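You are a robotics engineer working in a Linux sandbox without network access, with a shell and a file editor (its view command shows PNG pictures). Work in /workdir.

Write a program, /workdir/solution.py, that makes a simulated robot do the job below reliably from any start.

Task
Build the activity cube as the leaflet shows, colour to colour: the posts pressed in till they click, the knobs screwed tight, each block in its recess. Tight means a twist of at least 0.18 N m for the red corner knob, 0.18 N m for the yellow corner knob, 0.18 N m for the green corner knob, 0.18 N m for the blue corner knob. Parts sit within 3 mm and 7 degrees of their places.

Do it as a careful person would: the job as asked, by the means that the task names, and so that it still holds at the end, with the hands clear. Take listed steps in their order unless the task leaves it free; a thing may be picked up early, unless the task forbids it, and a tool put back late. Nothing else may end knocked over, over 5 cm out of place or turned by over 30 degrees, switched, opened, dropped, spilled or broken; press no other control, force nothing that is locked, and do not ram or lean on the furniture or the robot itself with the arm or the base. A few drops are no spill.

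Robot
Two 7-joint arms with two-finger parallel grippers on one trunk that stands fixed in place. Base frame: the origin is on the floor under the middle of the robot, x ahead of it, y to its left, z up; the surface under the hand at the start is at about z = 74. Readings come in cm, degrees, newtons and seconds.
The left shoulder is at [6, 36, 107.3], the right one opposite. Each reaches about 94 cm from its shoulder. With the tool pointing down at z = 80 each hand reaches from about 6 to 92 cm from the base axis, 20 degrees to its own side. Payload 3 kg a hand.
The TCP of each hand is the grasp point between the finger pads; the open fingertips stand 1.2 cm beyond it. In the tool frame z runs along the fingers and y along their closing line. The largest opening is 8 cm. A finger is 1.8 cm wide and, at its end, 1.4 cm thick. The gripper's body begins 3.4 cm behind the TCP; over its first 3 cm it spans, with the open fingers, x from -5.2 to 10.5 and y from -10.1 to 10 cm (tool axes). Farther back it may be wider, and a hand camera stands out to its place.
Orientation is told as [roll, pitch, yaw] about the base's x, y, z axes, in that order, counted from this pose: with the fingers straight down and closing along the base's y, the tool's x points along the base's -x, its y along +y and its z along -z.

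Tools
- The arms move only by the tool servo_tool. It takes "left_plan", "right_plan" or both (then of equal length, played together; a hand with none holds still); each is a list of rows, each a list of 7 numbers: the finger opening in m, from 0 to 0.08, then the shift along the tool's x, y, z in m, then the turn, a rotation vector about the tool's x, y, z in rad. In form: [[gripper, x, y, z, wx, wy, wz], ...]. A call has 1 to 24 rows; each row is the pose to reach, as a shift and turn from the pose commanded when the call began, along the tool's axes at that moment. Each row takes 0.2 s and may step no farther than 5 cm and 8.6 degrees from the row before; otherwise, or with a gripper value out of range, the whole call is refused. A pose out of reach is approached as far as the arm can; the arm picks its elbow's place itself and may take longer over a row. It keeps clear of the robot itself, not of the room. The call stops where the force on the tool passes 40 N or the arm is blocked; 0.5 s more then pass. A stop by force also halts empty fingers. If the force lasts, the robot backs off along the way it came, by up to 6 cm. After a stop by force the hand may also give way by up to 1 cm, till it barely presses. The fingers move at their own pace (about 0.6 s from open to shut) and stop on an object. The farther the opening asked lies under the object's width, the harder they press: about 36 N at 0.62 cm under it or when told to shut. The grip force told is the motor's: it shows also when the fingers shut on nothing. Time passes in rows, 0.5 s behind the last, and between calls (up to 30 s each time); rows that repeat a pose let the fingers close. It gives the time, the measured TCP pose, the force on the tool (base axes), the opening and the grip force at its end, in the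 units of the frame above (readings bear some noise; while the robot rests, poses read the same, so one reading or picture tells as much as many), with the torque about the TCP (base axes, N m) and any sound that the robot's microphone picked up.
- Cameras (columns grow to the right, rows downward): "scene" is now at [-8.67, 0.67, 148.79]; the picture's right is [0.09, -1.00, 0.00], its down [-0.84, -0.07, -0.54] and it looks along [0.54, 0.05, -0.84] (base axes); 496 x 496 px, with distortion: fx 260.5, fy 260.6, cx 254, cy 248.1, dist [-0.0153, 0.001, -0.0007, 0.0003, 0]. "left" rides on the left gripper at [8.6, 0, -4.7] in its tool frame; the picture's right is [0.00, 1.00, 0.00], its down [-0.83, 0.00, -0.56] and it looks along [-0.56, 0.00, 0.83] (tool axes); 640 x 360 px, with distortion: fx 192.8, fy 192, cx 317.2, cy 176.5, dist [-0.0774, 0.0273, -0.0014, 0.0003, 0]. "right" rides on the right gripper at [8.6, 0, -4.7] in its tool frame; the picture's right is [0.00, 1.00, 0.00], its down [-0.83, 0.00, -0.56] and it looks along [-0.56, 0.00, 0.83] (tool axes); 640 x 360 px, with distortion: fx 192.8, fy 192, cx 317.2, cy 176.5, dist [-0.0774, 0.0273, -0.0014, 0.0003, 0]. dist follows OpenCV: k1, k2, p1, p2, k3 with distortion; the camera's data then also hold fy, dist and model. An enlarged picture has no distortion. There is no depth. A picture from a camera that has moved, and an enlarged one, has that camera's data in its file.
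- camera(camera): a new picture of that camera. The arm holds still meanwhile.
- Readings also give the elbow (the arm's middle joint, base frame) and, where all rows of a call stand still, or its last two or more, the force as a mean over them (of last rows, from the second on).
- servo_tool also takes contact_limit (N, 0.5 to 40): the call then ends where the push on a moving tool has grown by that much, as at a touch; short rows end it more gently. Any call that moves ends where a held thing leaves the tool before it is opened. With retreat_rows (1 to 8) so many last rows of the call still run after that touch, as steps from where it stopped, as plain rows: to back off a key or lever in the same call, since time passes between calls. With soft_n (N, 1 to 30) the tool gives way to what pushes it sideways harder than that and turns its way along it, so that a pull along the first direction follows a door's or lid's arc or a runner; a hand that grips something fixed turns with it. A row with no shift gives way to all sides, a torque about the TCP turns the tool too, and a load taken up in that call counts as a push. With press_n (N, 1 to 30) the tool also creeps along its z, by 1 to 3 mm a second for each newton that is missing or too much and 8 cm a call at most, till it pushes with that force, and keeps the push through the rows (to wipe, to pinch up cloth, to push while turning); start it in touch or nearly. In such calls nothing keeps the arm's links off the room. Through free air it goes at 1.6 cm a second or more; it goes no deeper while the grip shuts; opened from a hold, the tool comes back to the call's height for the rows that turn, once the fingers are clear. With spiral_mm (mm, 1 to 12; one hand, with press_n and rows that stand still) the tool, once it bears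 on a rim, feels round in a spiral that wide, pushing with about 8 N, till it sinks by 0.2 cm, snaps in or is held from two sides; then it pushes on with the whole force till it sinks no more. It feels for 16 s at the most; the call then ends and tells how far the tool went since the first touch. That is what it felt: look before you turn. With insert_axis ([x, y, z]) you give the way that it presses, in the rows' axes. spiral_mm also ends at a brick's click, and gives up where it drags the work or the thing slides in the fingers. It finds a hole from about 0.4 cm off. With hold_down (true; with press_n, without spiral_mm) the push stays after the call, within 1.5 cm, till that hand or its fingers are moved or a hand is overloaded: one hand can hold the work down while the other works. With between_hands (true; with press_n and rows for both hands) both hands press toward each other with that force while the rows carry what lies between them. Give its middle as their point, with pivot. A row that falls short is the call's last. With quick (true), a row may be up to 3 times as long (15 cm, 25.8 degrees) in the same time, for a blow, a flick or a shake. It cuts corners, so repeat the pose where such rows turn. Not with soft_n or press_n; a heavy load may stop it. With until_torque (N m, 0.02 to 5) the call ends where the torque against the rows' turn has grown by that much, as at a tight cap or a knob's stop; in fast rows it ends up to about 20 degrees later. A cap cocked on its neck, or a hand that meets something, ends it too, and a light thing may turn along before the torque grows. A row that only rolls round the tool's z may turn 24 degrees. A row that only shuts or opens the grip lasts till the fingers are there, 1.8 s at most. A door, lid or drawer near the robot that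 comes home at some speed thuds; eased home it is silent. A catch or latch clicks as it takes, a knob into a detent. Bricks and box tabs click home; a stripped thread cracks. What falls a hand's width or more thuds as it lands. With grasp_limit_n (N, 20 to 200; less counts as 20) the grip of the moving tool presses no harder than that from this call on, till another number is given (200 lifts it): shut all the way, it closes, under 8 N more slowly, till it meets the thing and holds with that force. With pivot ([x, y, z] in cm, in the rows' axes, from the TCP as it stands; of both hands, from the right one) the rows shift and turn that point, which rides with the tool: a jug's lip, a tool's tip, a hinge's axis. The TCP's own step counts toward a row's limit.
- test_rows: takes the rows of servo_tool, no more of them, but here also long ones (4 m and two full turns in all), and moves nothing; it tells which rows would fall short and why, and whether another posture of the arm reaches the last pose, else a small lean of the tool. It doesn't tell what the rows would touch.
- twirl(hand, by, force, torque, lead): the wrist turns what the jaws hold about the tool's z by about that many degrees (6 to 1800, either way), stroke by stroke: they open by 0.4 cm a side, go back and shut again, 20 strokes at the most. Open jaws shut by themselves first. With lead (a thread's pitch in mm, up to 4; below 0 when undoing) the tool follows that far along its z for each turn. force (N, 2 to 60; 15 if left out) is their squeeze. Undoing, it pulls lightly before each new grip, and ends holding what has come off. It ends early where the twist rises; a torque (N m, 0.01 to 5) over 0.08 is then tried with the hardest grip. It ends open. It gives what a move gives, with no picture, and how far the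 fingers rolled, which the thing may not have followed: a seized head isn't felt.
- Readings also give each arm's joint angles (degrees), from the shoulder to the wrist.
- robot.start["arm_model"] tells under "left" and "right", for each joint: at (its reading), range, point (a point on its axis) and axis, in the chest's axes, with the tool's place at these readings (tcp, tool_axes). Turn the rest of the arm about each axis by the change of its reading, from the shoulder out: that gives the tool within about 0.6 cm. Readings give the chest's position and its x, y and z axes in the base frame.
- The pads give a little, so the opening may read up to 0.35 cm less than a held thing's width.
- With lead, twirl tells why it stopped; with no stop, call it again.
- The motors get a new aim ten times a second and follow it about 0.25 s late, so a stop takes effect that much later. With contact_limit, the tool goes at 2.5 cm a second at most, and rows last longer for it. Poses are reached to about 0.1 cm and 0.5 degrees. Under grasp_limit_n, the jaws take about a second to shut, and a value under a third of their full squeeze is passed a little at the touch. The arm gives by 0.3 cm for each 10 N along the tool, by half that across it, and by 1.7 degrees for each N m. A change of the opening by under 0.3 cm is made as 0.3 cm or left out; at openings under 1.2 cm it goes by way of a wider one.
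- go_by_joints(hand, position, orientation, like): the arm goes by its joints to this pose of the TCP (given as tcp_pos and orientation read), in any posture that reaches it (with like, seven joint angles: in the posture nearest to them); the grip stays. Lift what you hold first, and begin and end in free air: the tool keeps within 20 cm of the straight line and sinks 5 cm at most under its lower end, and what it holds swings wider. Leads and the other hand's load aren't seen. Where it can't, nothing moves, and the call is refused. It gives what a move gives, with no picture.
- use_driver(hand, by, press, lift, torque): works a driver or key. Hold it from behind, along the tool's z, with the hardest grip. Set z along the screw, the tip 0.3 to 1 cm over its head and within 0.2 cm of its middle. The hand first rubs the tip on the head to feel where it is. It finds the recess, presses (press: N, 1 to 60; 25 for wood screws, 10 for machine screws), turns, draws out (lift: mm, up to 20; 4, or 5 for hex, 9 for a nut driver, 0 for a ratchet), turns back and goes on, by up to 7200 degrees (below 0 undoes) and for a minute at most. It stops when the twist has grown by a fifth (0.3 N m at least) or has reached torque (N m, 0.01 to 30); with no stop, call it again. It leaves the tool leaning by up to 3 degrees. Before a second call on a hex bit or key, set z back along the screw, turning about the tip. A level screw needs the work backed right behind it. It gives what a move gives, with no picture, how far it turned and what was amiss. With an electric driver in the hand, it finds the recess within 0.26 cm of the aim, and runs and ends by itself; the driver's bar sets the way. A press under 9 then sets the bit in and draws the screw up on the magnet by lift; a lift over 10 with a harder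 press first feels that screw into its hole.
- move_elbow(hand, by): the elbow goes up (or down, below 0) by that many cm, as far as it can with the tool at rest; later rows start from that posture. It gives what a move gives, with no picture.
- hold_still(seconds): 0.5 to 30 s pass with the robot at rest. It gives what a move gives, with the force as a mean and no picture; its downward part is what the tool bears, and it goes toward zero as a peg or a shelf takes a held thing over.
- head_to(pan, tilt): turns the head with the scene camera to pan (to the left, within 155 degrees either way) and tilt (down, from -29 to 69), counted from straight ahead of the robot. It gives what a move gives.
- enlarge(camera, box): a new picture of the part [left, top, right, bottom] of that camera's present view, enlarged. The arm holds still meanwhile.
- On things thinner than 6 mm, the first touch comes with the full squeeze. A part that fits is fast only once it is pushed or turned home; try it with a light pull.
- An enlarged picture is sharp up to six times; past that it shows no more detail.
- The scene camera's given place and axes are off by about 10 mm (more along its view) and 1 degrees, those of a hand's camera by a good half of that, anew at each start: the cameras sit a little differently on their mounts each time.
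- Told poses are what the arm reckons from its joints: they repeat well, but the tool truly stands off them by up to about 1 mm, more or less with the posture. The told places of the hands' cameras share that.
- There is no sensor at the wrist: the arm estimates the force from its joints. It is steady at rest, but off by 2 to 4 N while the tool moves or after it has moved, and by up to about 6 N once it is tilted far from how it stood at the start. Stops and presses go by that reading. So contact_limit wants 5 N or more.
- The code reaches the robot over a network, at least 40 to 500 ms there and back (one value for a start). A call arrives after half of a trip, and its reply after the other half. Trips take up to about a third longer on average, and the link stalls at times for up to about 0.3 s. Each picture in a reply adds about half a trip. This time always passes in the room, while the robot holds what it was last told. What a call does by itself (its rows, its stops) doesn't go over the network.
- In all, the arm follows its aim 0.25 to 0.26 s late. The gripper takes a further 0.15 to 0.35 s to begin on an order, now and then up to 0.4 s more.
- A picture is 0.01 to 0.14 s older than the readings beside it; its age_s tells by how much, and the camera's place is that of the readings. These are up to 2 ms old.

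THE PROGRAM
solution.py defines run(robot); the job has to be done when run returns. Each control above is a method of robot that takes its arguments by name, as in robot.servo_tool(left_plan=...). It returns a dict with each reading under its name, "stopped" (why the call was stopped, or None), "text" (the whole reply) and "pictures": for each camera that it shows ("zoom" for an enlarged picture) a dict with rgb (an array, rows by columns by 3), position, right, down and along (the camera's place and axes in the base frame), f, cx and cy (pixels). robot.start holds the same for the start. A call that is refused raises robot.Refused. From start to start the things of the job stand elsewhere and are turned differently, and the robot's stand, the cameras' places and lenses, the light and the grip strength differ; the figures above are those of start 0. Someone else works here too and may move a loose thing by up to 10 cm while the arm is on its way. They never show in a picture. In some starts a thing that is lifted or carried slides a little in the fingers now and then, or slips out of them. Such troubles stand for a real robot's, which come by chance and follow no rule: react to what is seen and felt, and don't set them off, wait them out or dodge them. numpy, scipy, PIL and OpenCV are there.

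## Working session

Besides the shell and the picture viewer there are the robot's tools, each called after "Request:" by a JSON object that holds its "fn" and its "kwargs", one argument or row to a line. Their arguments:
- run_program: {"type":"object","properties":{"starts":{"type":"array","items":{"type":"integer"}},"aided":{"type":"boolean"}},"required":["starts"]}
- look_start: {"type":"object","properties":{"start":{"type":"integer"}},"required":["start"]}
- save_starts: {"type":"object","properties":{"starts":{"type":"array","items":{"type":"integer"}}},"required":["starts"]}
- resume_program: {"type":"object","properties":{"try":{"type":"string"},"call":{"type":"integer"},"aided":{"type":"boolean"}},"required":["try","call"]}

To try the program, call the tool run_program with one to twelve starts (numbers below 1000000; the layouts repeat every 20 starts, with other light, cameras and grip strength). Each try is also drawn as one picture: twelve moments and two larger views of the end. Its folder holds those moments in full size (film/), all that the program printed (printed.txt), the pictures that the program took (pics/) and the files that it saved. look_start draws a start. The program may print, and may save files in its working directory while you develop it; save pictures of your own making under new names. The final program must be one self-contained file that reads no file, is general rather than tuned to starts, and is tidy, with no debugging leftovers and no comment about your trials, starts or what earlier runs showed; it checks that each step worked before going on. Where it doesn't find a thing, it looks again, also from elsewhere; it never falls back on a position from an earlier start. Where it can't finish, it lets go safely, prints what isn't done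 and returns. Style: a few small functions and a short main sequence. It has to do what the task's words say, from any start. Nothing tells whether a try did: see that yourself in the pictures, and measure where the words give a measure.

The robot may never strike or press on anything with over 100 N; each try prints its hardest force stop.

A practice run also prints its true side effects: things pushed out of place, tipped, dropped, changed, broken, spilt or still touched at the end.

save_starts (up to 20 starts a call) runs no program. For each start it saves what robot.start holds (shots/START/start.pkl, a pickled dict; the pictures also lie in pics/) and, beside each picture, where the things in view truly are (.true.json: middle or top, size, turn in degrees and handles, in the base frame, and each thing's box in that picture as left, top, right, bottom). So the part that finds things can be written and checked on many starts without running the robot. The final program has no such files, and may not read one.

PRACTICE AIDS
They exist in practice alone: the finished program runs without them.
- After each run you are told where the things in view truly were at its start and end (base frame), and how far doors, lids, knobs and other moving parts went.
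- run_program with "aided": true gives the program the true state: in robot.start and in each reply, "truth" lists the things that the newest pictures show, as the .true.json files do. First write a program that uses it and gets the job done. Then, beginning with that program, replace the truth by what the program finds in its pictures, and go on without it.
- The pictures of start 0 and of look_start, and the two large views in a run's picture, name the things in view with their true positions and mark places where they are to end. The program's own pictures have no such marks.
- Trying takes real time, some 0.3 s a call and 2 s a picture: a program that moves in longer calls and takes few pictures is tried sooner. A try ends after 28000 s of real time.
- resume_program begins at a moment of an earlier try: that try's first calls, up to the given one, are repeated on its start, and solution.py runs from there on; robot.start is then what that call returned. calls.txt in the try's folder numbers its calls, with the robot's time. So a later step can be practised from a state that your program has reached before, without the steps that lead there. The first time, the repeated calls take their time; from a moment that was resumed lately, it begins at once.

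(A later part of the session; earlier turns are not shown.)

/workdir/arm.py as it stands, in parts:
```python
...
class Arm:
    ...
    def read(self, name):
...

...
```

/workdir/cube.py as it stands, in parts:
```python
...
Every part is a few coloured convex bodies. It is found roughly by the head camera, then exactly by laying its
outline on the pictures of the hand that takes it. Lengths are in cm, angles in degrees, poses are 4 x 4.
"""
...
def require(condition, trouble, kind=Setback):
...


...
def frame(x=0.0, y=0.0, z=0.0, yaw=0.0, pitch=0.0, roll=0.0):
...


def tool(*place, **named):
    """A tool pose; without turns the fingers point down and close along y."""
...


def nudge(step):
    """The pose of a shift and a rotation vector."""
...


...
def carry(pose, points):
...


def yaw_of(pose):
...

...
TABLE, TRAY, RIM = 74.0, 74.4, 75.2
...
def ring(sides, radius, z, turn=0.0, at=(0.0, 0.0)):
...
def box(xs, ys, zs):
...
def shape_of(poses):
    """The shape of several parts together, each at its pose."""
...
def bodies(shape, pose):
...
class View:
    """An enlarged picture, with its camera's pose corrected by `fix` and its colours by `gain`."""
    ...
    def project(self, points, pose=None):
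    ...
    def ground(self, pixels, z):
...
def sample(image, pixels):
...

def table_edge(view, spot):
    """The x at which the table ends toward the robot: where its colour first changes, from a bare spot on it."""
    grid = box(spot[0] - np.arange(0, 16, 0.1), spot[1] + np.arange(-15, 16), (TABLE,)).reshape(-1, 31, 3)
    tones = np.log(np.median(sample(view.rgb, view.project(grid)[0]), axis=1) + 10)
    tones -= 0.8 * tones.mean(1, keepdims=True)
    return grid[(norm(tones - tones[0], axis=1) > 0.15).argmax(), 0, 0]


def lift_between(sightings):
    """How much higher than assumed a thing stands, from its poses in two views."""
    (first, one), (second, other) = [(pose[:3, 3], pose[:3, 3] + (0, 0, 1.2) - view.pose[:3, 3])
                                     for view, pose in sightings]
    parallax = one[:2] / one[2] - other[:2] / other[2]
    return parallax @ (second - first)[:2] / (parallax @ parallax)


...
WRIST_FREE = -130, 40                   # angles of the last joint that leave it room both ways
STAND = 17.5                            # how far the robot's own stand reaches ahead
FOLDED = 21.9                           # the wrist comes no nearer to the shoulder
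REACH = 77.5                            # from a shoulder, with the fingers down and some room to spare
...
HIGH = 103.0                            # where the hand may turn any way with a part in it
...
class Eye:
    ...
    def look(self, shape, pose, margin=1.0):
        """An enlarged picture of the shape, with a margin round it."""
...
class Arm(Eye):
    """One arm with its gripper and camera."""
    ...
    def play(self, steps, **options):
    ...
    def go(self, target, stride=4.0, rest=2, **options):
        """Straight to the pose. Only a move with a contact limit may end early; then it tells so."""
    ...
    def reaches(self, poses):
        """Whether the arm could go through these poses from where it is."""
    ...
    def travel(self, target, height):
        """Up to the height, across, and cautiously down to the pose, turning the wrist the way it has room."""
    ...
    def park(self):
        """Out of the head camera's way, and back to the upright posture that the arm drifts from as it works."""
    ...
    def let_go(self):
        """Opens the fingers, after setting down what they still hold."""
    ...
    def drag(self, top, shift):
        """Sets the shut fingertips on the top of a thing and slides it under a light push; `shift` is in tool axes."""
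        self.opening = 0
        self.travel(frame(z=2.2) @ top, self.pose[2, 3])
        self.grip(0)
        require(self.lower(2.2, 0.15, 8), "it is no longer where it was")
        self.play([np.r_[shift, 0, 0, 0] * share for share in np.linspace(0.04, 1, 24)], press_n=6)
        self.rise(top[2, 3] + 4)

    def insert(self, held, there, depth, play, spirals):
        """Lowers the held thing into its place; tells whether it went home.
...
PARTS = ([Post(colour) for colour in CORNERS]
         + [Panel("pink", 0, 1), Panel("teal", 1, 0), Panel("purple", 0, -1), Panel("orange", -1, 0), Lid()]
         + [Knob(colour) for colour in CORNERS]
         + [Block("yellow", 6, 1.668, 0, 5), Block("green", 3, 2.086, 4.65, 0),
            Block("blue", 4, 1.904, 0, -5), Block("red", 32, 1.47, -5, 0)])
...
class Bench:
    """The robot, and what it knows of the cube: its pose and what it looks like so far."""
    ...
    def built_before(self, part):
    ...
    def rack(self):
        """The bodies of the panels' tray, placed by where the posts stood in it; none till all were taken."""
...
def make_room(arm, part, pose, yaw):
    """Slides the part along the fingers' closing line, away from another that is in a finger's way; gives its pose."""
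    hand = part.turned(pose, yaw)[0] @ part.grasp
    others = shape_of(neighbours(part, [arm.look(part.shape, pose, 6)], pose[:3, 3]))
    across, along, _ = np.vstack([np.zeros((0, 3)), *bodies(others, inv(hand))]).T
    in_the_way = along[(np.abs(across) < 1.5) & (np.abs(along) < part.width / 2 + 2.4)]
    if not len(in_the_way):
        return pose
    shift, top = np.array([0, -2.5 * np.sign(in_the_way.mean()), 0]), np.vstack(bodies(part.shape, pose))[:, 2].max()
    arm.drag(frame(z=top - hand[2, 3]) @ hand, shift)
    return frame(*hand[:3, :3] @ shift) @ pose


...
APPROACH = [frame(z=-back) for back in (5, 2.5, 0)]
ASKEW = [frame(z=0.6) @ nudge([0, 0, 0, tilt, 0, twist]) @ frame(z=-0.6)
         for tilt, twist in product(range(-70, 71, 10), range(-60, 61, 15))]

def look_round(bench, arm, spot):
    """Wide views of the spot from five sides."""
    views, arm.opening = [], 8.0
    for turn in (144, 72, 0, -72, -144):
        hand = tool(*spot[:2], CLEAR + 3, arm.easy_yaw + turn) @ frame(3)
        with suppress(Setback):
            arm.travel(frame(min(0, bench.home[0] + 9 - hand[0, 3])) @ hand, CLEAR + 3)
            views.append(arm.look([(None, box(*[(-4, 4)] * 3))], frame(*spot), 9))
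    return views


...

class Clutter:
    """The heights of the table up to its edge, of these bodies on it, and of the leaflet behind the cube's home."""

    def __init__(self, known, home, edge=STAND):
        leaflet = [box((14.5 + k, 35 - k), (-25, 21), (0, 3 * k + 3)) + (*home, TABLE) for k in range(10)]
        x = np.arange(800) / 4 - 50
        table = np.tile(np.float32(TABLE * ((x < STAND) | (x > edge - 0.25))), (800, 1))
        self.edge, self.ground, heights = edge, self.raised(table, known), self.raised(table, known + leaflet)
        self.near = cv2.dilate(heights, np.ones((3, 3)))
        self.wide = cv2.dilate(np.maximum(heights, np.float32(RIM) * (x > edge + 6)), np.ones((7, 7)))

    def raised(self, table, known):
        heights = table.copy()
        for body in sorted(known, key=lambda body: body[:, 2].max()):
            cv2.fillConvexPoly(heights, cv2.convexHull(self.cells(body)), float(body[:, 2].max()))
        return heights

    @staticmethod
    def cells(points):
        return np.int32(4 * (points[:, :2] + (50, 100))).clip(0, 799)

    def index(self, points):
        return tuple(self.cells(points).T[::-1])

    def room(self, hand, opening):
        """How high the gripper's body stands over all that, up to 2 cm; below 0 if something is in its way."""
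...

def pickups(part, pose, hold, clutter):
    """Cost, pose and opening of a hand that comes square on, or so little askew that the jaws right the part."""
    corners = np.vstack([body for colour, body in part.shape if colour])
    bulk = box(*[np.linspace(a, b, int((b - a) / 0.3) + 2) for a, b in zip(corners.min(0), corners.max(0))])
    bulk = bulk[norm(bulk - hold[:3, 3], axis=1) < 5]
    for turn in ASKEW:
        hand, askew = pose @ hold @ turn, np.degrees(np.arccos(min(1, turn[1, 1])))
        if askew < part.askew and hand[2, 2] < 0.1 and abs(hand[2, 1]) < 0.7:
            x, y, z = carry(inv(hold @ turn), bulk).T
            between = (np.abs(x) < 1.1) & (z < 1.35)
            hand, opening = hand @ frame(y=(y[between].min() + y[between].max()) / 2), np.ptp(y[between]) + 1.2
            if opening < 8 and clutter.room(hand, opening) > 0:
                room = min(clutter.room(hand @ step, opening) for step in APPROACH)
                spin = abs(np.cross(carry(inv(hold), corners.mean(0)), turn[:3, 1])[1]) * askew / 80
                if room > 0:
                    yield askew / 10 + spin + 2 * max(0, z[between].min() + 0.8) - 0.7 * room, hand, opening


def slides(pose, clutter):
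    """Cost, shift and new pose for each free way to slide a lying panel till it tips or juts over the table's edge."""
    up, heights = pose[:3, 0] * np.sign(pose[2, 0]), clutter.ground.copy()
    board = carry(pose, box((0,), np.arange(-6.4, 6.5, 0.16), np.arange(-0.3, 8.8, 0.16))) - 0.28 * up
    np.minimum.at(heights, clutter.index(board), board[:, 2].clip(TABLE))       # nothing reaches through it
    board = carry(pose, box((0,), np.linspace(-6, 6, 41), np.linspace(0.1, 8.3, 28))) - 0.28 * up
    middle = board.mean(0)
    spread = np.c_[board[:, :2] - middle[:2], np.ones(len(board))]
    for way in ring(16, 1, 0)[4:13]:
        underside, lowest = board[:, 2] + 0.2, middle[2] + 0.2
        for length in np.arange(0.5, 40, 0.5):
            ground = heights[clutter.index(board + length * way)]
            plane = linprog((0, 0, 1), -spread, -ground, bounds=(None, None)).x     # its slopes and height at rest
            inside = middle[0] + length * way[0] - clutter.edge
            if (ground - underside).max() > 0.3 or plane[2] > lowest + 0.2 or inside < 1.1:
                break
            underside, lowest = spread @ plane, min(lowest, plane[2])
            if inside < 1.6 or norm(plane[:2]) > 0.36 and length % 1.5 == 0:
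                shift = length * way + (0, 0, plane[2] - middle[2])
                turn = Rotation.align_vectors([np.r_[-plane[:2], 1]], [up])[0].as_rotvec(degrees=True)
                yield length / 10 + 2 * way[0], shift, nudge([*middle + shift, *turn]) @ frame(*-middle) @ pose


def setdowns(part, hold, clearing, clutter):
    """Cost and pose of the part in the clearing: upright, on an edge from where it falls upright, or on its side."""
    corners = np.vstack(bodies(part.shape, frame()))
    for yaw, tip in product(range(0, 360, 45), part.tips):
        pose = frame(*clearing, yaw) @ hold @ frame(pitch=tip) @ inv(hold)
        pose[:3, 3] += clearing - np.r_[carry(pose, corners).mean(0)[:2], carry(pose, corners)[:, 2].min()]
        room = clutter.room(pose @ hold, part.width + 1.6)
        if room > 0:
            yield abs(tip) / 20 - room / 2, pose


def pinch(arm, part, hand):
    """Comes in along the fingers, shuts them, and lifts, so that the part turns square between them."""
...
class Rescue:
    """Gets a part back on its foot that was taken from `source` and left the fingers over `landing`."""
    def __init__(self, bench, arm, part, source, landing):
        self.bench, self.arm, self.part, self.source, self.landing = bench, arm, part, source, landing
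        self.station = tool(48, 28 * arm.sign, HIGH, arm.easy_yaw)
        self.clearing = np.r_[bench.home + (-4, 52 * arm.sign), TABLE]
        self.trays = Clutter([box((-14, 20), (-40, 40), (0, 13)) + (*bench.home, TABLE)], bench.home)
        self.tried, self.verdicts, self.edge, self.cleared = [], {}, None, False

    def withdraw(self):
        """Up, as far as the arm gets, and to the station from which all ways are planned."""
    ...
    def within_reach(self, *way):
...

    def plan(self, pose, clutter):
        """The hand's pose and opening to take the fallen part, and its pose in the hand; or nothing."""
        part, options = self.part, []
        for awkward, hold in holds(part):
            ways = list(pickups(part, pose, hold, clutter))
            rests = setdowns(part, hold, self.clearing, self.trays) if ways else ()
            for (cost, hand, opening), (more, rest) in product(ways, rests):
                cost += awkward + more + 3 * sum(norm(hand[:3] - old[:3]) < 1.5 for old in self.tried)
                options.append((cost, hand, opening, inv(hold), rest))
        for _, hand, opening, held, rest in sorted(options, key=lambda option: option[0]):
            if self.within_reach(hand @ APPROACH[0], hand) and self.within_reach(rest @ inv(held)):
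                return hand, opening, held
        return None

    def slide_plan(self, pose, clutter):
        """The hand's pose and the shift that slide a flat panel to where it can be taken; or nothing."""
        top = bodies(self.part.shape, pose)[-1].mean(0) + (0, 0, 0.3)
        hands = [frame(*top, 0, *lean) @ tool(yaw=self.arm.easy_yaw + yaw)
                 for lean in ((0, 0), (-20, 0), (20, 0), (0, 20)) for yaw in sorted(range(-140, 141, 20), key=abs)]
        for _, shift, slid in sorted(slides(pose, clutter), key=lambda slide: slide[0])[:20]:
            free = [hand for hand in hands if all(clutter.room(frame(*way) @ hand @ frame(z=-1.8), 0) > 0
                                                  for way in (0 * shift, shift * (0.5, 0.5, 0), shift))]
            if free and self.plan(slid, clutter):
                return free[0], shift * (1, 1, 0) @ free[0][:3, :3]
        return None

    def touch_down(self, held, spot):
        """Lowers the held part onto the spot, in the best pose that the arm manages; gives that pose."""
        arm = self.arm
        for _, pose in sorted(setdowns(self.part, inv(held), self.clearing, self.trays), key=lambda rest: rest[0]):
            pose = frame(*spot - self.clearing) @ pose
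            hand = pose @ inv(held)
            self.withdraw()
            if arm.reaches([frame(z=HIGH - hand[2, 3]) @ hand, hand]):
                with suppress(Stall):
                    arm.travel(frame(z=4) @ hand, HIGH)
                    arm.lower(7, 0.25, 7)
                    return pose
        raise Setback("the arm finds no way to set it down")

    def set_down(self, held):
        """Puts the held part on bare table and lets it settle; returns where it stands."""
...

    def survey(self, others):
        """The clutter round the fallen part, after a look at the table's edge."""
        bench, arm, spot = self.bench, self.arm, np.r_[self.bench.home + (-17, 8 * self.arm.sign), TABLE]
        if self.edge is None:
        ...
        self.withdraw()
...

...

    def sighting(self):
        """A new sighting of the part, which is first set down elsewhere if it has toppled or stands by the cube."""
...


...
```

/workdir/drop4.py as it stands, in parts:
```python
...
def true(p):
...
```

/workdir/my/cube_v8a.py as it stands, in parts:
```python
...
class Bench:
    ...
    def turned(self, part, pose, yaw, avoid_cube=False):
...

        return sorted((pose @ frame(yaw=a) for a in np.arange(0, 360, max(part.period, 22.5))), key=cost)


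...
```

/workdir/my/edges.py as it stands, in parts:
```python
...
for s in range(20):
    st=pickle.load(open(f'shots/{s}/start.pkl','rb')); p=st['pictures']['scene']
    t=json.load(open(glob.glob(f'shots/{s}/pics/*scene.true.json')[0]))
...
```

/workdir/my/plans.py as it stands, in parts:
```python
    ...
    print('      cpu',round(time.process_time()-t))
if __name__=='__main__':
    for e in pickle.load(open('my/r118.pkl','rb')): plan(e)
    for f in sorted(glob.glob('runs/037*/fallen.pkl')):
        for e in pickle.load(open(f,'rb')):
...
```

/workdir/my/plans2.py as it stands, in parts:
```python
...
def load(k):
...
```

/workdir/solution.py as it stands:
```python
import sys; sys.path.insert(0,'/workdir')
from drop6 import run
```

View /workdir/runs/057_start17/film.png

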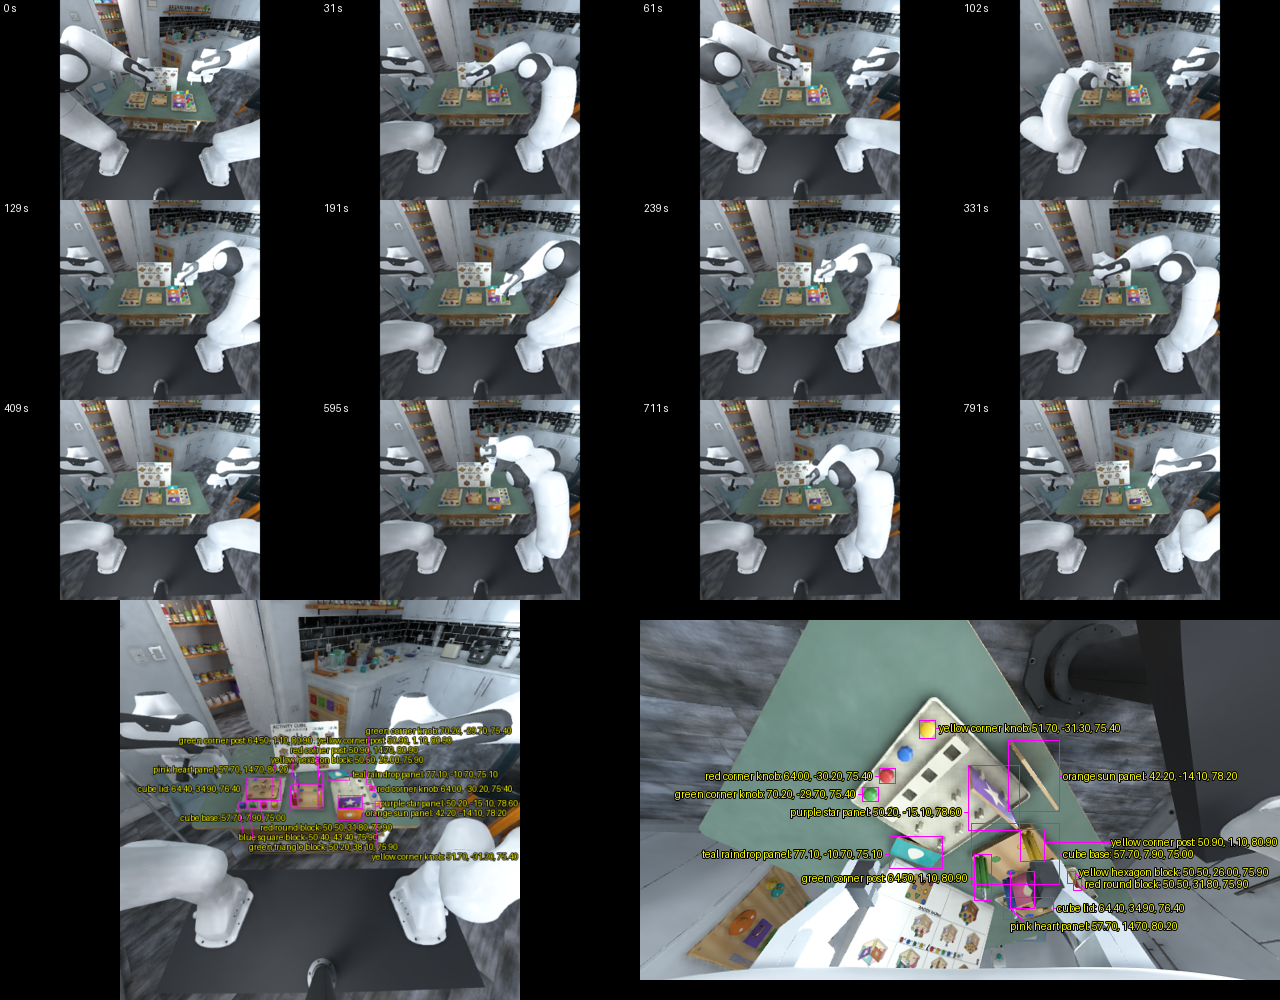

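```bash
cd /workdir && cp my/cube_v8c.py solution.py; tail -6 runs/057_start18/log.txt | cut -c1-200; echo; tail -12 runs/057_start20/log.txt | cut -c1-200; ls shots | head -30 | tr '\n' ' '; python - <<'EOF'
import json,glob
f=glob.glob('/workdir/shots/1/**/*scene*.true.json',recursive=True)
d=json.load(open(f[0])); 
t=d if isinstance(d,list) else d.get('things',d)
print([x['name'] if isinstance(x,dict) else x for x in t])
EOF
```

```text
 481   fit neighbours 880 [ 58.86 -30.29  74.4   -6.48] d [-0.03  0.04  0.    0.   -1.47  4.14] 0.25
 481   fit neighbours 881 [ 58.82 -30.25  74.4  -20.05] d [-0.07  0.08  0.    0.    0.71 -9.43] 0.2
 481   fit neighbours 882 [ 58.69 -30.43  74.4  -26.14] d [ -0.16  -0.13   0.     0.    -0.7  -12.52] 0.23
 481   fit neighbours 883 [ 58.74 -30.36  74.4  -28.55] d [ -0.13  -0.04   0.     0.    -0.01 -20.92] 0.23
 481 =  examined [-15.8  12.2  75.3] sl 13 share 0.8 entry 0 call 280 {'orange panel': array([ 61.09, -17.86]), 'lid': array([59.58,  4.77]), 'blue knob': array([ 54.83, -34.14]), 'yellow knob': array
 502   r servo  [41.85, -13.63, 97.35] [-1.0, 1.3, -84.8] F [2.0, 0.7, -0.1] w 8.01  

 405   fit sight 564 [ 46.93 -17.71  74.4    0.08] d [ 0.21  0.8   0.   -0.    0.    0.01] 0.5
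 405   fit sight 565 [ 46.93 -17.71  74.4    0.06] d [ 0.2  0.8  0.  -0.   0.   0. ] 0.49
 405   fit sight 566 [ 46.49 -18.46  74.4  -29.74] d [-0.22 -0.09  0.    0.    0.    6.2 ] 0.07
 405   fit sight 567 [ 46.83 -18.57  74.4   35.77] d [ 0.05 -0.11  0.    0.    0.   -0.3 ] 0.05
 405   fit sight 568 [ 46.58 -20.25  74.4    7.6 ] d [-0.08  0.49  0.   -0.   -0.   -1.04] 0.19
 405   fit sight 569 [ 46.58 -20.29  74.4    7.82] d [-0.08  0.45  0.    0.    0.   -0.82] 0.19
 405   fit sight 570 [ 46.77 -20.65  74.4  -24.6 ] d [ 0.    0.07  0.   -0.    0.    2.76] 0.06
 405   fit sight 571 [ 47.08 -20.95  74.4   40.5 ] d [ 0.08 -0.41  0.    0.    0.   -4.14] 0.08
 405   fit sight 572 [ 46.92 -16.66  74.4    0.04] d [-0.2  -0.15  0.   -0.    0.   -0.03] 0.28
 405   fit sight 573 [ 46.87 -16.5   74.4   -5.84] d [-0.26  0.01  0.    0.    0.   -5.91] 0.27
 405   fit sight 574 [ 47.22 -16.64  74.4  -41.87] d [ 0.15 -0.05  0.    0.    0.   -5.94] 0.04
 405   fit sight 575 [ 47.1  -16.64  74.4   36.42] d [-0.1  -0.08  0.   -0.   -0.    0.35] 0.05
0 1 10 11 12 13 14 15 16 17 18 19 2 3 4 5 6 7 8 9 ['cube base', 'orange sun panel', 'purple star panel', 'teal raindrop panel', 'pink heart panel', 'cube lid', 'red round block', 'blue square block', 'green triangle block', 'yellow hexagon block', 'red corner post', 'red corner knob', 'yellow corner post', 'yellow corner knob', 'green corner post', 'green corner knob']
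```

```bash
cd /workdir && cat > exp.py <<'EOF'
import sys; sys.path.insert(0,'/workdir')
import numpy as np
from cube import *
def hand(x,y,a,d,flip):
    a,d=np.radians([a,d]); z=np.array([np.cos(a)*np.cos(d),np.sin(a)*np.cos(d),-np.sin(d)])
    xx=np.array([-np.sin(a),np.cos(a),0])*flip; P=frame(x,y,74.3); P[:3,:3]=np.c_[xx,np.cross(z,xx),z]; return P
def run(robot):
    arm=Arm(robot,'right'); arm.park(); arm.go(tool(48,-28,HIGH,50))
    for x,y in [(28,-52),(28,-64),(40,-52),(40,-58),(40,-66),(52,-52),(52,-66),(64,-58),(74,-58)]:
        out=[]
        for flip in (1,-1):
            for d in (0,20):
                s=''
                for a in (30,50,70,90,110):
                    h=hand(x,y,a,d,flip); p=h@APPROACH[0]
                    s+='#' if arm.reaches([frame(z=HIGH-p[2,3])@p,p,h,frame(z=10)@h]) else '.'
                out.append(s)
        print(x,y,*out)
EOF
printf "import sys; sys.path.insert(0,'/workdir')\nfrom exp import run\n" > solution.py; sed -n 1,3p runs/057_start18/printed.txt
```

```text
purple panel -1
  #0 [-15.8  12.2  75.3] sl 13 0.8
END purple panel the place is out of reach
```

Request:
{"fn": "run_program", "kwargs": {
  "starts": [1]
}}

```text
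start 1: the program ran to its end; ended at 69 s after 184 calls; force stops 0; side effects: none; picture: runs/058_start1/film.png
truly, at the start (base frame, cm): cube base middle [55.0, 2.1, 75.0], turned -86.0 degrees; orange sun panel middle [56.8, -20.9, 78.6], turned -90.0 degrees; purple star panel middle [44.4, -20.9, 78.6], turned -90.0 degrees; teal raindrop panel middle [63.0, -20.9, 78.6], turned -90.0 degrees; pink heart panel middle [50.6, -20.9, 78.6], turned -90.0 degrees; cube lid middle [57.9, 29.0, 76.4], turned -90.0 degrees; red round block middle [44.0, 26.2, 75.9], turned -90.0 degrees; blue square block middle [44.0, 37.8, 75.9], turned -90.0 degrees; green triangle block middle [43.7, 32.5, 75.9], turned -60.0 degrees; yellow hexagon block middle [43.9, 20.4, 75.9], turned -90.0 degrees; red corner post middle [50.6, -31.4, 80.4], turned -90.0 degrees; red corner knob middle [56.8, -37.2, 75.4], turned -135.0 degrees; yellow corner post middle [63.0, -31.4, 80.4], turned -90.0 degrees; yellow corner knob middle [44.4, -37.2, 75.4], turned -135.0 degrees; green corner post middle [44.4, -31.4, 80.4], turned -90.0 degrees; green corner knob middle [63.0, -37.2, 75.4], turned -135.0 degrees
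truly, at the end (base frame, cm): cube base middle [55.0, 2.1, 75.0], turned -86.0 degrees; orange sun panel middle [56.8, -20.9, 78.6], turned -90.0 degrees; purple star panel middle [44.4, -20.9, 78.6], turned -90.0 degrees; teal raindrop panel middle [63.0, -20.9, 78.6], turned -90.0 degrees; pink heart panel middle [50.6, -20.9, 78.6], turned -90.0 degrees; cube lid middle [57.9, 29.0, 76.4], turned -90.0 degrees; red round block middle [44.0, 26.2, 75.9], turned -90.0 degrees; blue square block middle [44.0, 37.8, 75.9], turned -90.0 degrees; green triangle block middle [43.7, 32.5, 75.9], turned -60.0 degrees; yellow hexagon block middle [43.9, 20.4, 75.9], turned -90.0 degrees; red corner post middle [50.6, -31.4, 80.4], turned -90.0 degrees; red corner knob middle [56.8, -37.2, 75.4], turned -135.0 degrees; yellow corner post middle [63.0, -31.4, 80.4], turned -90.0 degrees; yellow corner knob middle [44.4, -37.2, 75.4], turned -135.0 degrees; green corner post middle [44.4, -31.4, 80.4], turned -90.0 degrees; green corner knob middle [63.0, -37.2, 75.4], turned -135.0 degrees
28 -52 .#### ##### ..##. ..###
28 -64 ##### ##### .##.. .###.
40 -52 ##### ##### .###. #####
40 -58 ##### ##### .###. #####
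40 -66 ####. ##### .##.. ####.
52 -52 ##### ##### ..##. #####
52 -66 ###.. ####. ..... ####.
64 -58 ###.. ####. ..... ####.
74 -58 ##... ###.. ..... ###..
```

```bash
cd /workdir && cp my/cube_v8c.py solution.py && cat > my/top.py <<'EOF'
import sys,pickle,glob,json,numpy as np,cv2
sys.path.insert(0,'/workdir')
from cube import *
tiles=[]
for s in range(20):
    st=pickle.load(open(f'shots/{s}/start.pkl','rb')); p=st['pictures']['scene']
    t=json.load(open(glob.glob(f'shots/{s}/**/*scene*.true.json',recursive=True)[0])); t=t if isinstance(t,list) else t['things']
    b=[x for x in t if x['name']=='cube base'][0]; home=np.array(b.get('middle') or b.get('top'))[:2]
    v=View(p,np.eye(4)); k=2.2
    xs=home[0]+45-np.arange(int(80*k))/k; ys=home[1]+75-np.arange(int(150*k))/k
    g=np.stack([*np.meshgrid(xs,ys,indexing='ij'),np.full((len(xs),len(ys)),TABLE)],-1)
    im=np.uint8(sample(v.rgb,v.project(g)[0])).copy()
    for y in (-60,-15,15,60): cv2.line(im,(int((75-y)*k),0),(int((75-y)*k),999),(255,0,0),1)
    for x in (-25,17): cv2.line(im,(0,int((45-x)*k)),(999,int((45-x)*k)),(255,0,0),1)
    cv2.putText(im,f'{s} {home}',(2,12),0,.4,(255,255,0)); tiles.append(im)
cv2.imwrite('my/top.png',np.vstack([np.hstack(tiles[i:i+4]) for i in range(0,20,4)])[...,::-1])
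EOF
python my/top.py
```

```text
Traceback (most recent call last):
  File "/workdir/my/top.py", line 8, in <module>
    b=[x for x in t if x['name']=='cube base'][0]; home=np.array(b.get('middle') or b.get('top'))[:2]
                                                        ~~~~~~~~~~~~~~~~~~~~~~~~~~~~~~~~~~~~~~~~~^^^^
IndexError: too many indices for array: array is 0-dimensional, but 1 were indexed
```

View /workdir/my/top.png

```text
The path /workdir/my/top.png does not exist. Please provide a valid path.
```

```bash
cd /workdir && sed -i "s/home=np.array(b.get('middle') or b.get('top'))\[:2\]/home=np.array([v for k,v in b.items() if k.startswith(('middle','top'))][0])[:2]/" my/top.py && python my/top.py
```

```text
Traceback (most recent call last):
  File "/workdir/my/top.py", line 8, in <module>
    b=[x for x in t if x['name']=='cube base'][0]; home=np.array([v for k,v in b.items() if k.startswith(('middle','top'))][0])[:2]
                                                                 ~~~~~~~~~~~~~~~~~~~~~~~~~~~~~~~~~~~~~~~~~~~~~~~~~~~~~~~~~~^^^
IndexError: list index out of range
```

View /workdir/my/top.png

```text
The path /workdir/my/top.png does not exist. Please provide a valid path.
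```

```bash
cd /workdir && python - <<'EOF'
import json,glob
t=json.load(open(glob.glob('shots/1/**/*scene*.true.json',recursive=True)[0])); t=t if isinstance(t,list) else t['things']; print(t[0])
EOF
```

```text
{'name': 'cube base', 'centre': [55.0, 2.1, 75.0], 'size': [17.6, 17.6, 2.0], 'yaw': -86.0, 'tilt': 0, 'foot_top_z': [74.0, 76.0], 'box': [230, 220, 272, 256]}
```

```bash
cd /workdir && sed -i "s/k.startswith(('middle','top'))/k=='centre'/" my/top.py && python my/top.py
```

```text
(no output)
```

View /workdir/my/top.png

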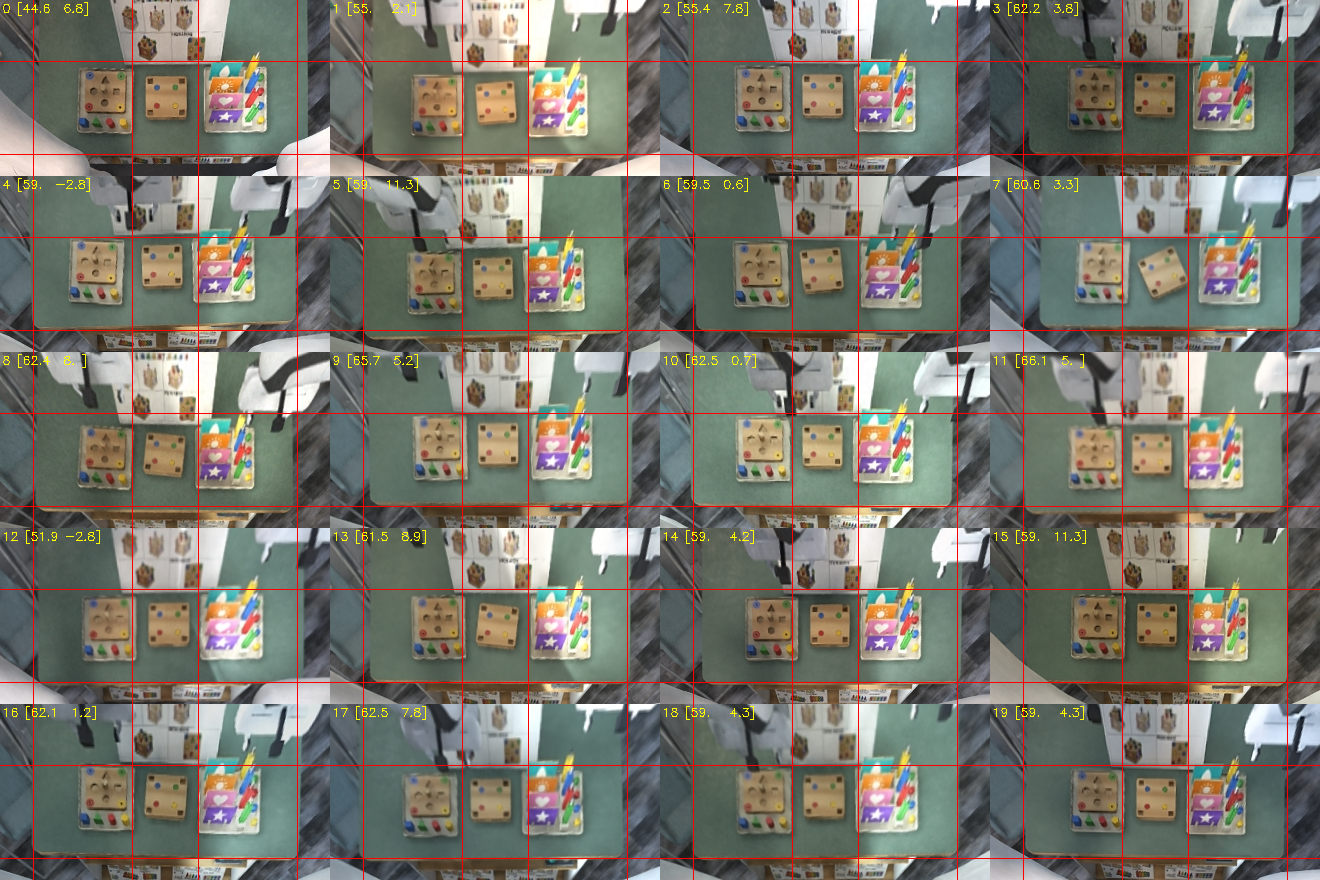

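```bash
cd /workdir && python - <<'EOF'
s=open('cube.py').read()
def rep(a,b,n=1):
    global s
    assert s.count(a)==n,(a,s.count(a))
    s=s.replace(a,b)
def between(a,b,new):
    global s
    i=s.index(a); j=s.index(b,i); s=s[:i]+new+s[j:]
between('def table_edge(','def lift_between','''def table_edge(view, spot):
    """Where the table ends along the x axis of a bare spot on it: there its colour first changes."""
    grid = carry(spot, box(np.arange(0, 20, 0.1), range(-12, 13), (0,))).reshape(-1, 25, 3)
    tones = np.log(np.median(sample(view.rgb, view.project(grid)[0]), axis=1) + 10)
    tones -= 0.8 * tones.mean(1, keepdims=True)
    return grid[(norm(tones - tones[0], axis=1) > 0.15).argmax(), 12]


''')
rep('''STAND = 17.5                            # how far the robot's own stand reaches ahead
''','')
between('class Clutter:','    @staticmethod','''class Clutter:
    """The heights of the table between its sides, of these bodies on it, and of the leaflet behind the cube's home."""

    def __init__(self, known, home, sides=(-100, 100)):
        known = known + [box((-50, 150), sides, (TABLE,))]
        leaflet = [box((14.5 + k, 35 - k), (-22, 22), (0, 3 * k + 3)) + (*home, TABLE) for k in range(10)]
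        self.ground, heights = self.raised(known), self.raised(known + leaflet)
        self.near = cv2.dilate(heights, np.ones((3, 3)))
        self.wide = cv2.dilate(np.maximum(heights, np.float32(RIM) * (heights > 0)), np.ones((7, 7)))

    def raised(self, known):
        heights = np.zeros((800, 800), np.float32)
        for body in sorted(known, key=lambda body: body[:, 2].max()):
            cv2.fillConvexPoly(heights, cv2.convexHull(self.cells(body)), float(body[:, 2].max()))
        return heights

''')
rep("points[:, :2] + (50, 100))).clip","points[..., :2] + (50, 100))).clip")
rep('''def pickups(part, pose, hold, clutter):''','''def pickups(part, pose, hold, clutter, most_askew):''')
rep('''    for turn in ASKEW:
''','''    juts_out = clutter.ground[clutter.index((pose @ hold)[:3, 3])] < TABLE
    for turn in ASKEW:
''')
rep("if askew < part.askew and hand[2, 2] < 0.1 and abs(hand[2, 1]) < 0.7:","if askew < most_askew and hand[2, 2] < 0.1 and (juts_out or abs(hand[2, 1]) < 0.7):")
between('def slides(','def setdowns','''def slides(pose, clutter, way, corner):
    """Cost and shift of each slide along this way, never uphill, that leaves a lying panel flat on the bare table.

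    Its middle stays behind the corner and on this side of it; the nearer it ends to that side, the better."""
    up, heights = pose[:3, 0] * np.sign(pose[2, 0]), clutter.ground.copy()
    board = carry(pose, box((0,), np.arange(-6.4, 6.5, 0.16), np.arange(-0.3, 8.8, 0.16))) - 0.28 * up
    np.minimum.at(heights, clutter.index(board), board[:, 2].clip(TABLE))       # nothing reaches through it
    bare = cv2.distanceTransform(np.uint8(heights <= TABLE), cv2.DIST_L2, 3) / 4
    board = carry(pose, box((0,), np.linspace(-6, 6, 41), np.linspace(0.1, 8.3, 28))) - 0.28 * up
    middle, rough = board.mean(0), 0
    spread, underside, lowest = np.c_[board[:, :2] - middle[:2], np.ones(len(board))], board[:, 2], middle[2]
    for length in np.arange(0.5, 60, 0.5):
        cells, (x, y) = clutter.index(board + length * way), (middle + length * way)[:2] - corner
        if x < 0 or y * way[1] > 0 or (heights[cells] - underside).max() > 0.3 + 0.2 * (length < 1):
            return
        plane = linprog((0, 0, 1), -spread, -heights[cells], bounds=(None, None)).x     # its slopes and height at rest
        if plane[2] > lowest + 0.3:
            return
        underside, lowest, room = spread @ plane, min(lowest, plane[2]), bare[cells].min()
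        if room > 0:
            yield rough / 2 + abs(y) / 5 + abs(x - 15) / 50 - min(room, 2), length * way + (0, 0, TABLE - middle[2])
        else:
            rough = length


''')
rep("self.tried, self.verdicts, self.edge, self.cleared = [], {}, None, False","self.tried, self.verdicts, self.corner = [], {}, None")
rep("    def plan(self, pose, clutter):","    def plan(self, pose, clutter, most_askew):")
rep("ways = list(pickups(part, pose, hold, clutter))","ways = list(pickups(part, pose, hold, clutter, most_askew))")
between('    def slide_plan(','    def touch_down','''    def slide_plan(self, pose, clutter):
        """The hand's pose and the shift that slide a lying panel on, till it juts out over the table's side."""
        top, side = bodies(self.part.shape, pose)[-1].mean(0) + (0, 0, 0.3), self.arm.sign
        hands = [frame(*top, 0, *lean) @ tool(yaw=self.arm.easy_yaw + yaw)
                 for lean in ((0, 0), (-20, 0), (0, 20 * side), (20, 0), (0, -20 * side))
                 for yaw in sorted(range(-140, 141, 20), key=abs)]
        limits = self.corner + (3, -1.5 * side)
        ways = [list(slides(pose, clutter, way, limits)) for way in ring(24, 1, 0)[4:13] * (1, side, 1)]
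        for _, shift in sorted((min(way, key=cost) for way in ways if way), key=cost):
            for hand in hands:
                path = [frame(*share * shift) @ hand @ frame(z=-1.8) for share in np.linspace(0, 1, 9)]
                if all(clutter.room(step, 0) > 0 for step in path) and self.within_reach(path[0], path[-1]):
                    return hand, shift * (1, 1, 0)
        return None

''')
between('    def survey(self, others):','    def sighting(self):','''    def find_corner(self):
        """The table's corner next to this arm."""
        arm, home, side = self.arm, self.bench.home, self.arm.sign
        arm.travel(tool(*home + (-10, 58 * side), HIGH, -90 * side), HIGH)
        view = arm.look([(None, box((-35, 8), (30 * side, 68 * side), (0,)))], frame(*home, TABLE))
        return np.array([table_edge(view, frame(*home + (-18, 42 * side), TABLE, 180))[0],
                         table_edge(view, frame(*home + (-4, 48 * side), TABLE, 90 * side))[1]])

    def survey(self, others):
        """The clutter round the fallen part."""
        bench, self.verdicts = self.bench, {}
        if self.corner is None:
            self.corner = self.find_corner()
        self.withdraw()
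        known = bodies(bench.built_before(self.part) + shape_of(others), frame()) + bench.rack()
        return Clutter(known, bench.home, (self.corner[1], -100 * self.arm.sign))

    def fetch(self, pose, others):
        """One try to get the fallen part to the clearing; gives its pose there, or nothing."""
        arm, part, clutter = self.arm, self.part, self.survey(others)
        lying = isinstance(part, Panel) and abs(pose[2, 0]) > 0.88
        plan = lying and self.plan(pose, clutter, 25)
        slide = lying and not plan and self.slide_plan(pose, clutter)
        if not slide:
            plan = plan or self.plan(pose, clutter, part.askew)
            require(plan, "the hand finds no way to it")
        try:
            if slide:
                self.landing = np.r_[pose[:2, 3], TRAY] + slide[1]
                return arm.drag(*slide)
            hand, arm.opening, held = plan
            self.tried.append(hand)
            pinch(arm, part, hand)
            return self.set_down(held)
        except Setback as trouble:
            print("Setback:", trouble)
            arm.let_go()

''')
rep('''slides it under a light push; `shift` is in tool axes."""''','''slides it under a light push."""''')
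rep('''        self.play([np.r_[shift, 0, 0, 0] * share for share in np.linspace(0.04, 1, 24)], press_n=6)''','''        step = np.r_[shift @ self.pose[:3, :3], 0, 0, 0]
        self.play([step * share for share in np.linspace(0.04, 1, 24)], press_n=6)''')
rep('''    shift, top = np.array([0, -2.5 * np.sign(in_the_way.mean()), 0]), np.vstack(bodies(part.shape, pose))[:, 2].max()
    arm.drag(frame(z=top - hand[2, 3]) @ hand, shift)
    return frame(*hand[:3, :3] @ shift) @ pose''','''    shift, top = -2.5 * np.sign(in_the_way.mean()) * hand[:3, 1], np.vstack(bodies(part.shape, pose))[:, 2].max()
    arm.drag(frame(z=top - hand[2, 3]) @ hand, shift)
    return frame(*shift) @ pose''')
s=s.replace("key=lambda option: option[0])","key=cost_of)").replace("key=lambda rest: rest[0])","key=cost_of)").replace("key=cost)","key=cost_of)")
rep('''def look_round(''','''def cost_of(option):
    return option[0]


def look_round(''')
open('cube.py','w').write(s)
EOF
cat > my/plans2.py <<'EOF'
import sys,pickle,glob,time,numpy as np
sys.path.insert(0,'/workdir')
import cube as C
from cube import *
np.set_printoptions(suppress=True,precision=1,linewidth=220)
SLOT={'purple':-9.3,'pink':-3.1,'orange':3.1,'teal':9.3}
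def load(k):
    r,i=k.split(':'); return pickle.load(open(f'runs/{r.replace("_","_start")}/fallen.pkl' if r[0]=='0' else f'my/{r}.pkl','rb'))[int(i)]
def say(p,pose,o):
    c=np.vstack(bodies(p.shape[-1:],pose))
    return f"{c.mean(0)-o} sl {np.degrees(np.arccos(min(1,abs(pose[2,0])))):.0f}"
def plan(e,name='',full=False):
    p=[q for q in PARTS if q.name==e['part']][0]; b=Bench.__new__(Bench); b.home=e['home']; src=e['source']; pose=e['pose']
    if 'rack' not in e:
        b.sources={q:frame(src[0,3]-SLOT[p.colour]+x,src[1,3]-10.5) for q,x in zip(PARTS,SLOT.values())}; e['rack']=b.rack()
    o=e['rack'][5].mean(0)*(1,1,0)
    class A:
        sign=-1; easy_yaw=50; reaches=staticmethod(lambda w:True)
    t=time.process_time(); R=Rescue(b,A,p,None,None); R.corner=np.array([o[0]-23.7,b.home[1]-60])
    clutter=Clutter(bodies(e['known'],frame())+e['rack'],b.home,(R.corner[1],100))
    print(name,p.colour,say(p,pose,o),end=' | ')
    for _ in range(4):
        r=full and R.plan(pose,clutter,25)
        sl=not r and R.slide_plan(pose,clutter)
        if not sl: break
        h,sh=sl; print('drag',sh[:2],'yaw',round(yaw_of(h)),*([h[:2,2]] if h[2,2]>-.99 else []),end=' | ')
        m=bodies(p.shape,pose)[-1].mean(0); up=pose[:3,0]*np.sign(pose[2,0])
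        turn=Rotation.align_vectors([[0,0,1]],[up])[0].as_rotvec(degrees=True)
        pose=nudge([*(m+sh)[:2],TABLE+.28,*turn])@frame(*-m)@pose
        if not full and (m+sh)[1]<R.corner[1]+2.2: r=1; break
    if not r: r=R.plan(pose,clutter,53); print('ASKEW' if r else 'NO WAY',end=' ')
    if r and r!=1:
        h,op,held=r; print(f'askew {np.degrees(np.arccos(min(1,abs((pose@inv(held))[:3,1]@h[:3,1])))):.0f} z',h[:3,2],'x',h[:3,0],'hold',inv(held)[:3,3],inv(held)[:3,2],end=' ')
    print('cpu',round(time.process_time()-t),flush=True)
if __name__=='__main__':
    for k in sys.argv[1:]: plan(load(k),k,True)
    if len(sys.argv)<2:
        for i in (0,1): plan(load(f'r118:{i}'),f'r118:{i}')
        for f in sorted(glob.glob('runs/037*/fallen.pkl')+glob.glob('runs/05[567]*/fallen.pkl')):
            seen=set()
            for i,e in enumerate(pickle.load(open(f,'rb'))):
                if 'known' in e and 'panel' in e['part'] and e.get('share',0)>.4 and abs(e['pose'][2,0])>.88 and e['part'] not in seen: seen.add(e['part']); plan(e,f.split('/')[1].replace('start','')+f':{i}')
EOF
awk 'length>120' cube.py; python my/plans2.py 057_17:0 057_13:0 057_21:0 2>&1 | cut -c1-250
```

```text
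057_17:0 teal [13.  10.9 76.1] sl 24 | NO WAY cpu 5
057_13:0 purple [-15.9  11.1  75.3] sl 12 | drag [-4.6 -4.6] yaw 50 | drag [  0.  -31.5] yaw 50 | askew 0 z [0.5 0.9 0. ] x [-0.9  0.5 -0. ] hold [-0.  -4.7  7. ] [ 0.   0.9 -0.3] cpu 6
057_21:0 purple [-3.3 11.4 77.3] sl 0 | drag [-16.9  -4.5] yaw 30 | drag [  0.  -31.5] yaw 50 | askew 0 z [-0.8  0.6 -0. ] x [-0.6 -0.8  0. ] hold [0.  4.7 7. ] [-0.  -0.3 -0.9] cpu 6
```

```bash
cd /workdir && cat > my/dbg9.py <<'EOF'
import sys; sys.path.insert(0,'/workdir/my'); sys.path.insert(0,'/workdir')
from plans2 import *
for k in sys.argv[1:]:
    e=load(k); p=[q for q in PARTS if q.name==e['part']][0]; pose=e['pose']; o=e['rack'][5].mean(0)*(1,1,0); home=e['home']
    cl=Clutter(bodies(e['known'],frame())+e['rack'],home,(home[1]-60,100)); lim=np.array([o[0]-20.7,home[1]-58.5])
    print(k,say(p,pose,o),'home',home-o[:2]); print((bodies(p.shape,pose)[-1]-o)[:4].round(1).tolist())
    for way in ring(24,1,0)[4:9]*(1,-1,1):
        g=slides(pose,cl,way,lim); L=[]
        try:
            while 1: L.append(next(g)); 
        except StopIteration: pass
        print('  ',way[:2].round(2).tolist(),len(L),min(L,key=cost_of) if L else '')
    top=bodies(p.shape,pose)[-1].mean(0)+(0,0,.3)
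    for lean in ((0,0),(-20,0),(0,-20),(20,0),(0,20)):
        print('  lean',lean,[y+50 for y in range(-140,141,20) if cl.room(frame(*top,0,*lean)@tool(yaw=50+y)@frame(z=-1.8),0)>0])
EOF
python my/dbg9.py 057_17:0 057_24:0 057_20:0 057_19:0
```

```text
057_17:0 [13.  10.9 76.1] sl 24 home [ 0.8 32.4]
[[8.5, 16.5, 77.8], [16.1, 17.4, 74.4], [9.7, 4.3, 77.2], [17.3, 5.3, 73.8]]
   [0.5, -0.87] 64 (np.float64(4.071967747012091), array([ 21.3, -36.8,  -1.8]))
   [0.26, -0.97] 35 (np.float64(8.863849873660817), array([  9.8, -36.7,  -1.8]))
   [0.0, -1.0] 23 (np.float64(10.95818367917982), array([  0. , -36.5,  -1.8]))
   [-0.26, -0.97] 0 
   [-0.5, -0.87] 0 
  lean (0, 0) []
  lean (-20, 0) []
  lean (0, -20) []
  lean (20, 0) []
  lean (0, 20) []
057_24:0 [14.3 11.  75.9] sl 15 home [ 1.7 32.4]
[[10.3, 17.1, 74.6], [18.4, 17.2, 76.8], [10.3, 4.9, 74.6], [18.4, 5.0, 76.8]]
   [0.5, -0.87] 70 (np.float64(2.6349076700762), array([ 21.3, -36.8,  -1.7]))
   [0.26, -0.97] 47 (np.float64(5.9267897967249255), array([  9.8, -36.7,  -1.7]))
   [0.0, -1.0] 24 (np.float64(10.921123602243929), array([  0. , -37. ,  -1.7]))
   [-0.26, -0.97] 0 
   [-0.5, -0.87] 0 
  lean (0, 0) []
  lean (-20, 0) []
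  lean (0, -20) []
  lean (20, 0) []
  lean (0, 20) []
057_20:0 [13.   8.9 76.2] sl 21 home [ 0.7 35.2]
[[10.4, 2.1, 77.5], [18.1, 3.8, 74.5], [8.1, 14.0, 78.4], [15.8, 15.8, 75.5]]
   [0.5, -0.87] 50 (np.float64(4.7824846431326895), array([ 18.5, -32. ,  -2. ]))
   [0.26, -0.97] 21 (np.float64(9.866782747397346), array([  8.5, -31.9,  -2. ]))
   [0.0, -1.0] 17 (np.float64(10.171072631137534), array([  0., -32.,  -2.]))
   [-0.26, -0.97] 0 
   [-0.5, -0.87] 0 
  lean (0, 0) []
  lean (-20, 0) [170]
  lean (0, -20) []
  lean (20, 0) []
  lean (0, 20) []
057_19:0 [12.8 10.7 76.1] sl 23 home [ 1.  32.4]
[[8.4, 16.4, 77.7], [16.1, 17.1, 74.4], [9.3, 4.2, 77.3], [17.0, 4.9, 74.1]]
   [0.5, -0.87] 62 (np.float64(4.365293115864684), array([ 21. , -36.4,  -1.9]))
   [0.26, -0.97] 34 (np.float64(9.075572702134966), array([  9.8, -36.7,  -1.9]))
   [0.0, -1.0] 23 (np.float64(10.91990650765397), array([  0. , -36.5,  -1.9]))
   [-0.26, -0.97] 0 
   [-0.5, -0.87] 0 
  lean (0, 0) []
  lean (-20, 0) []
  lean (0, -20) []
  lean (20, 0) []
  lean (0, 20) []
```

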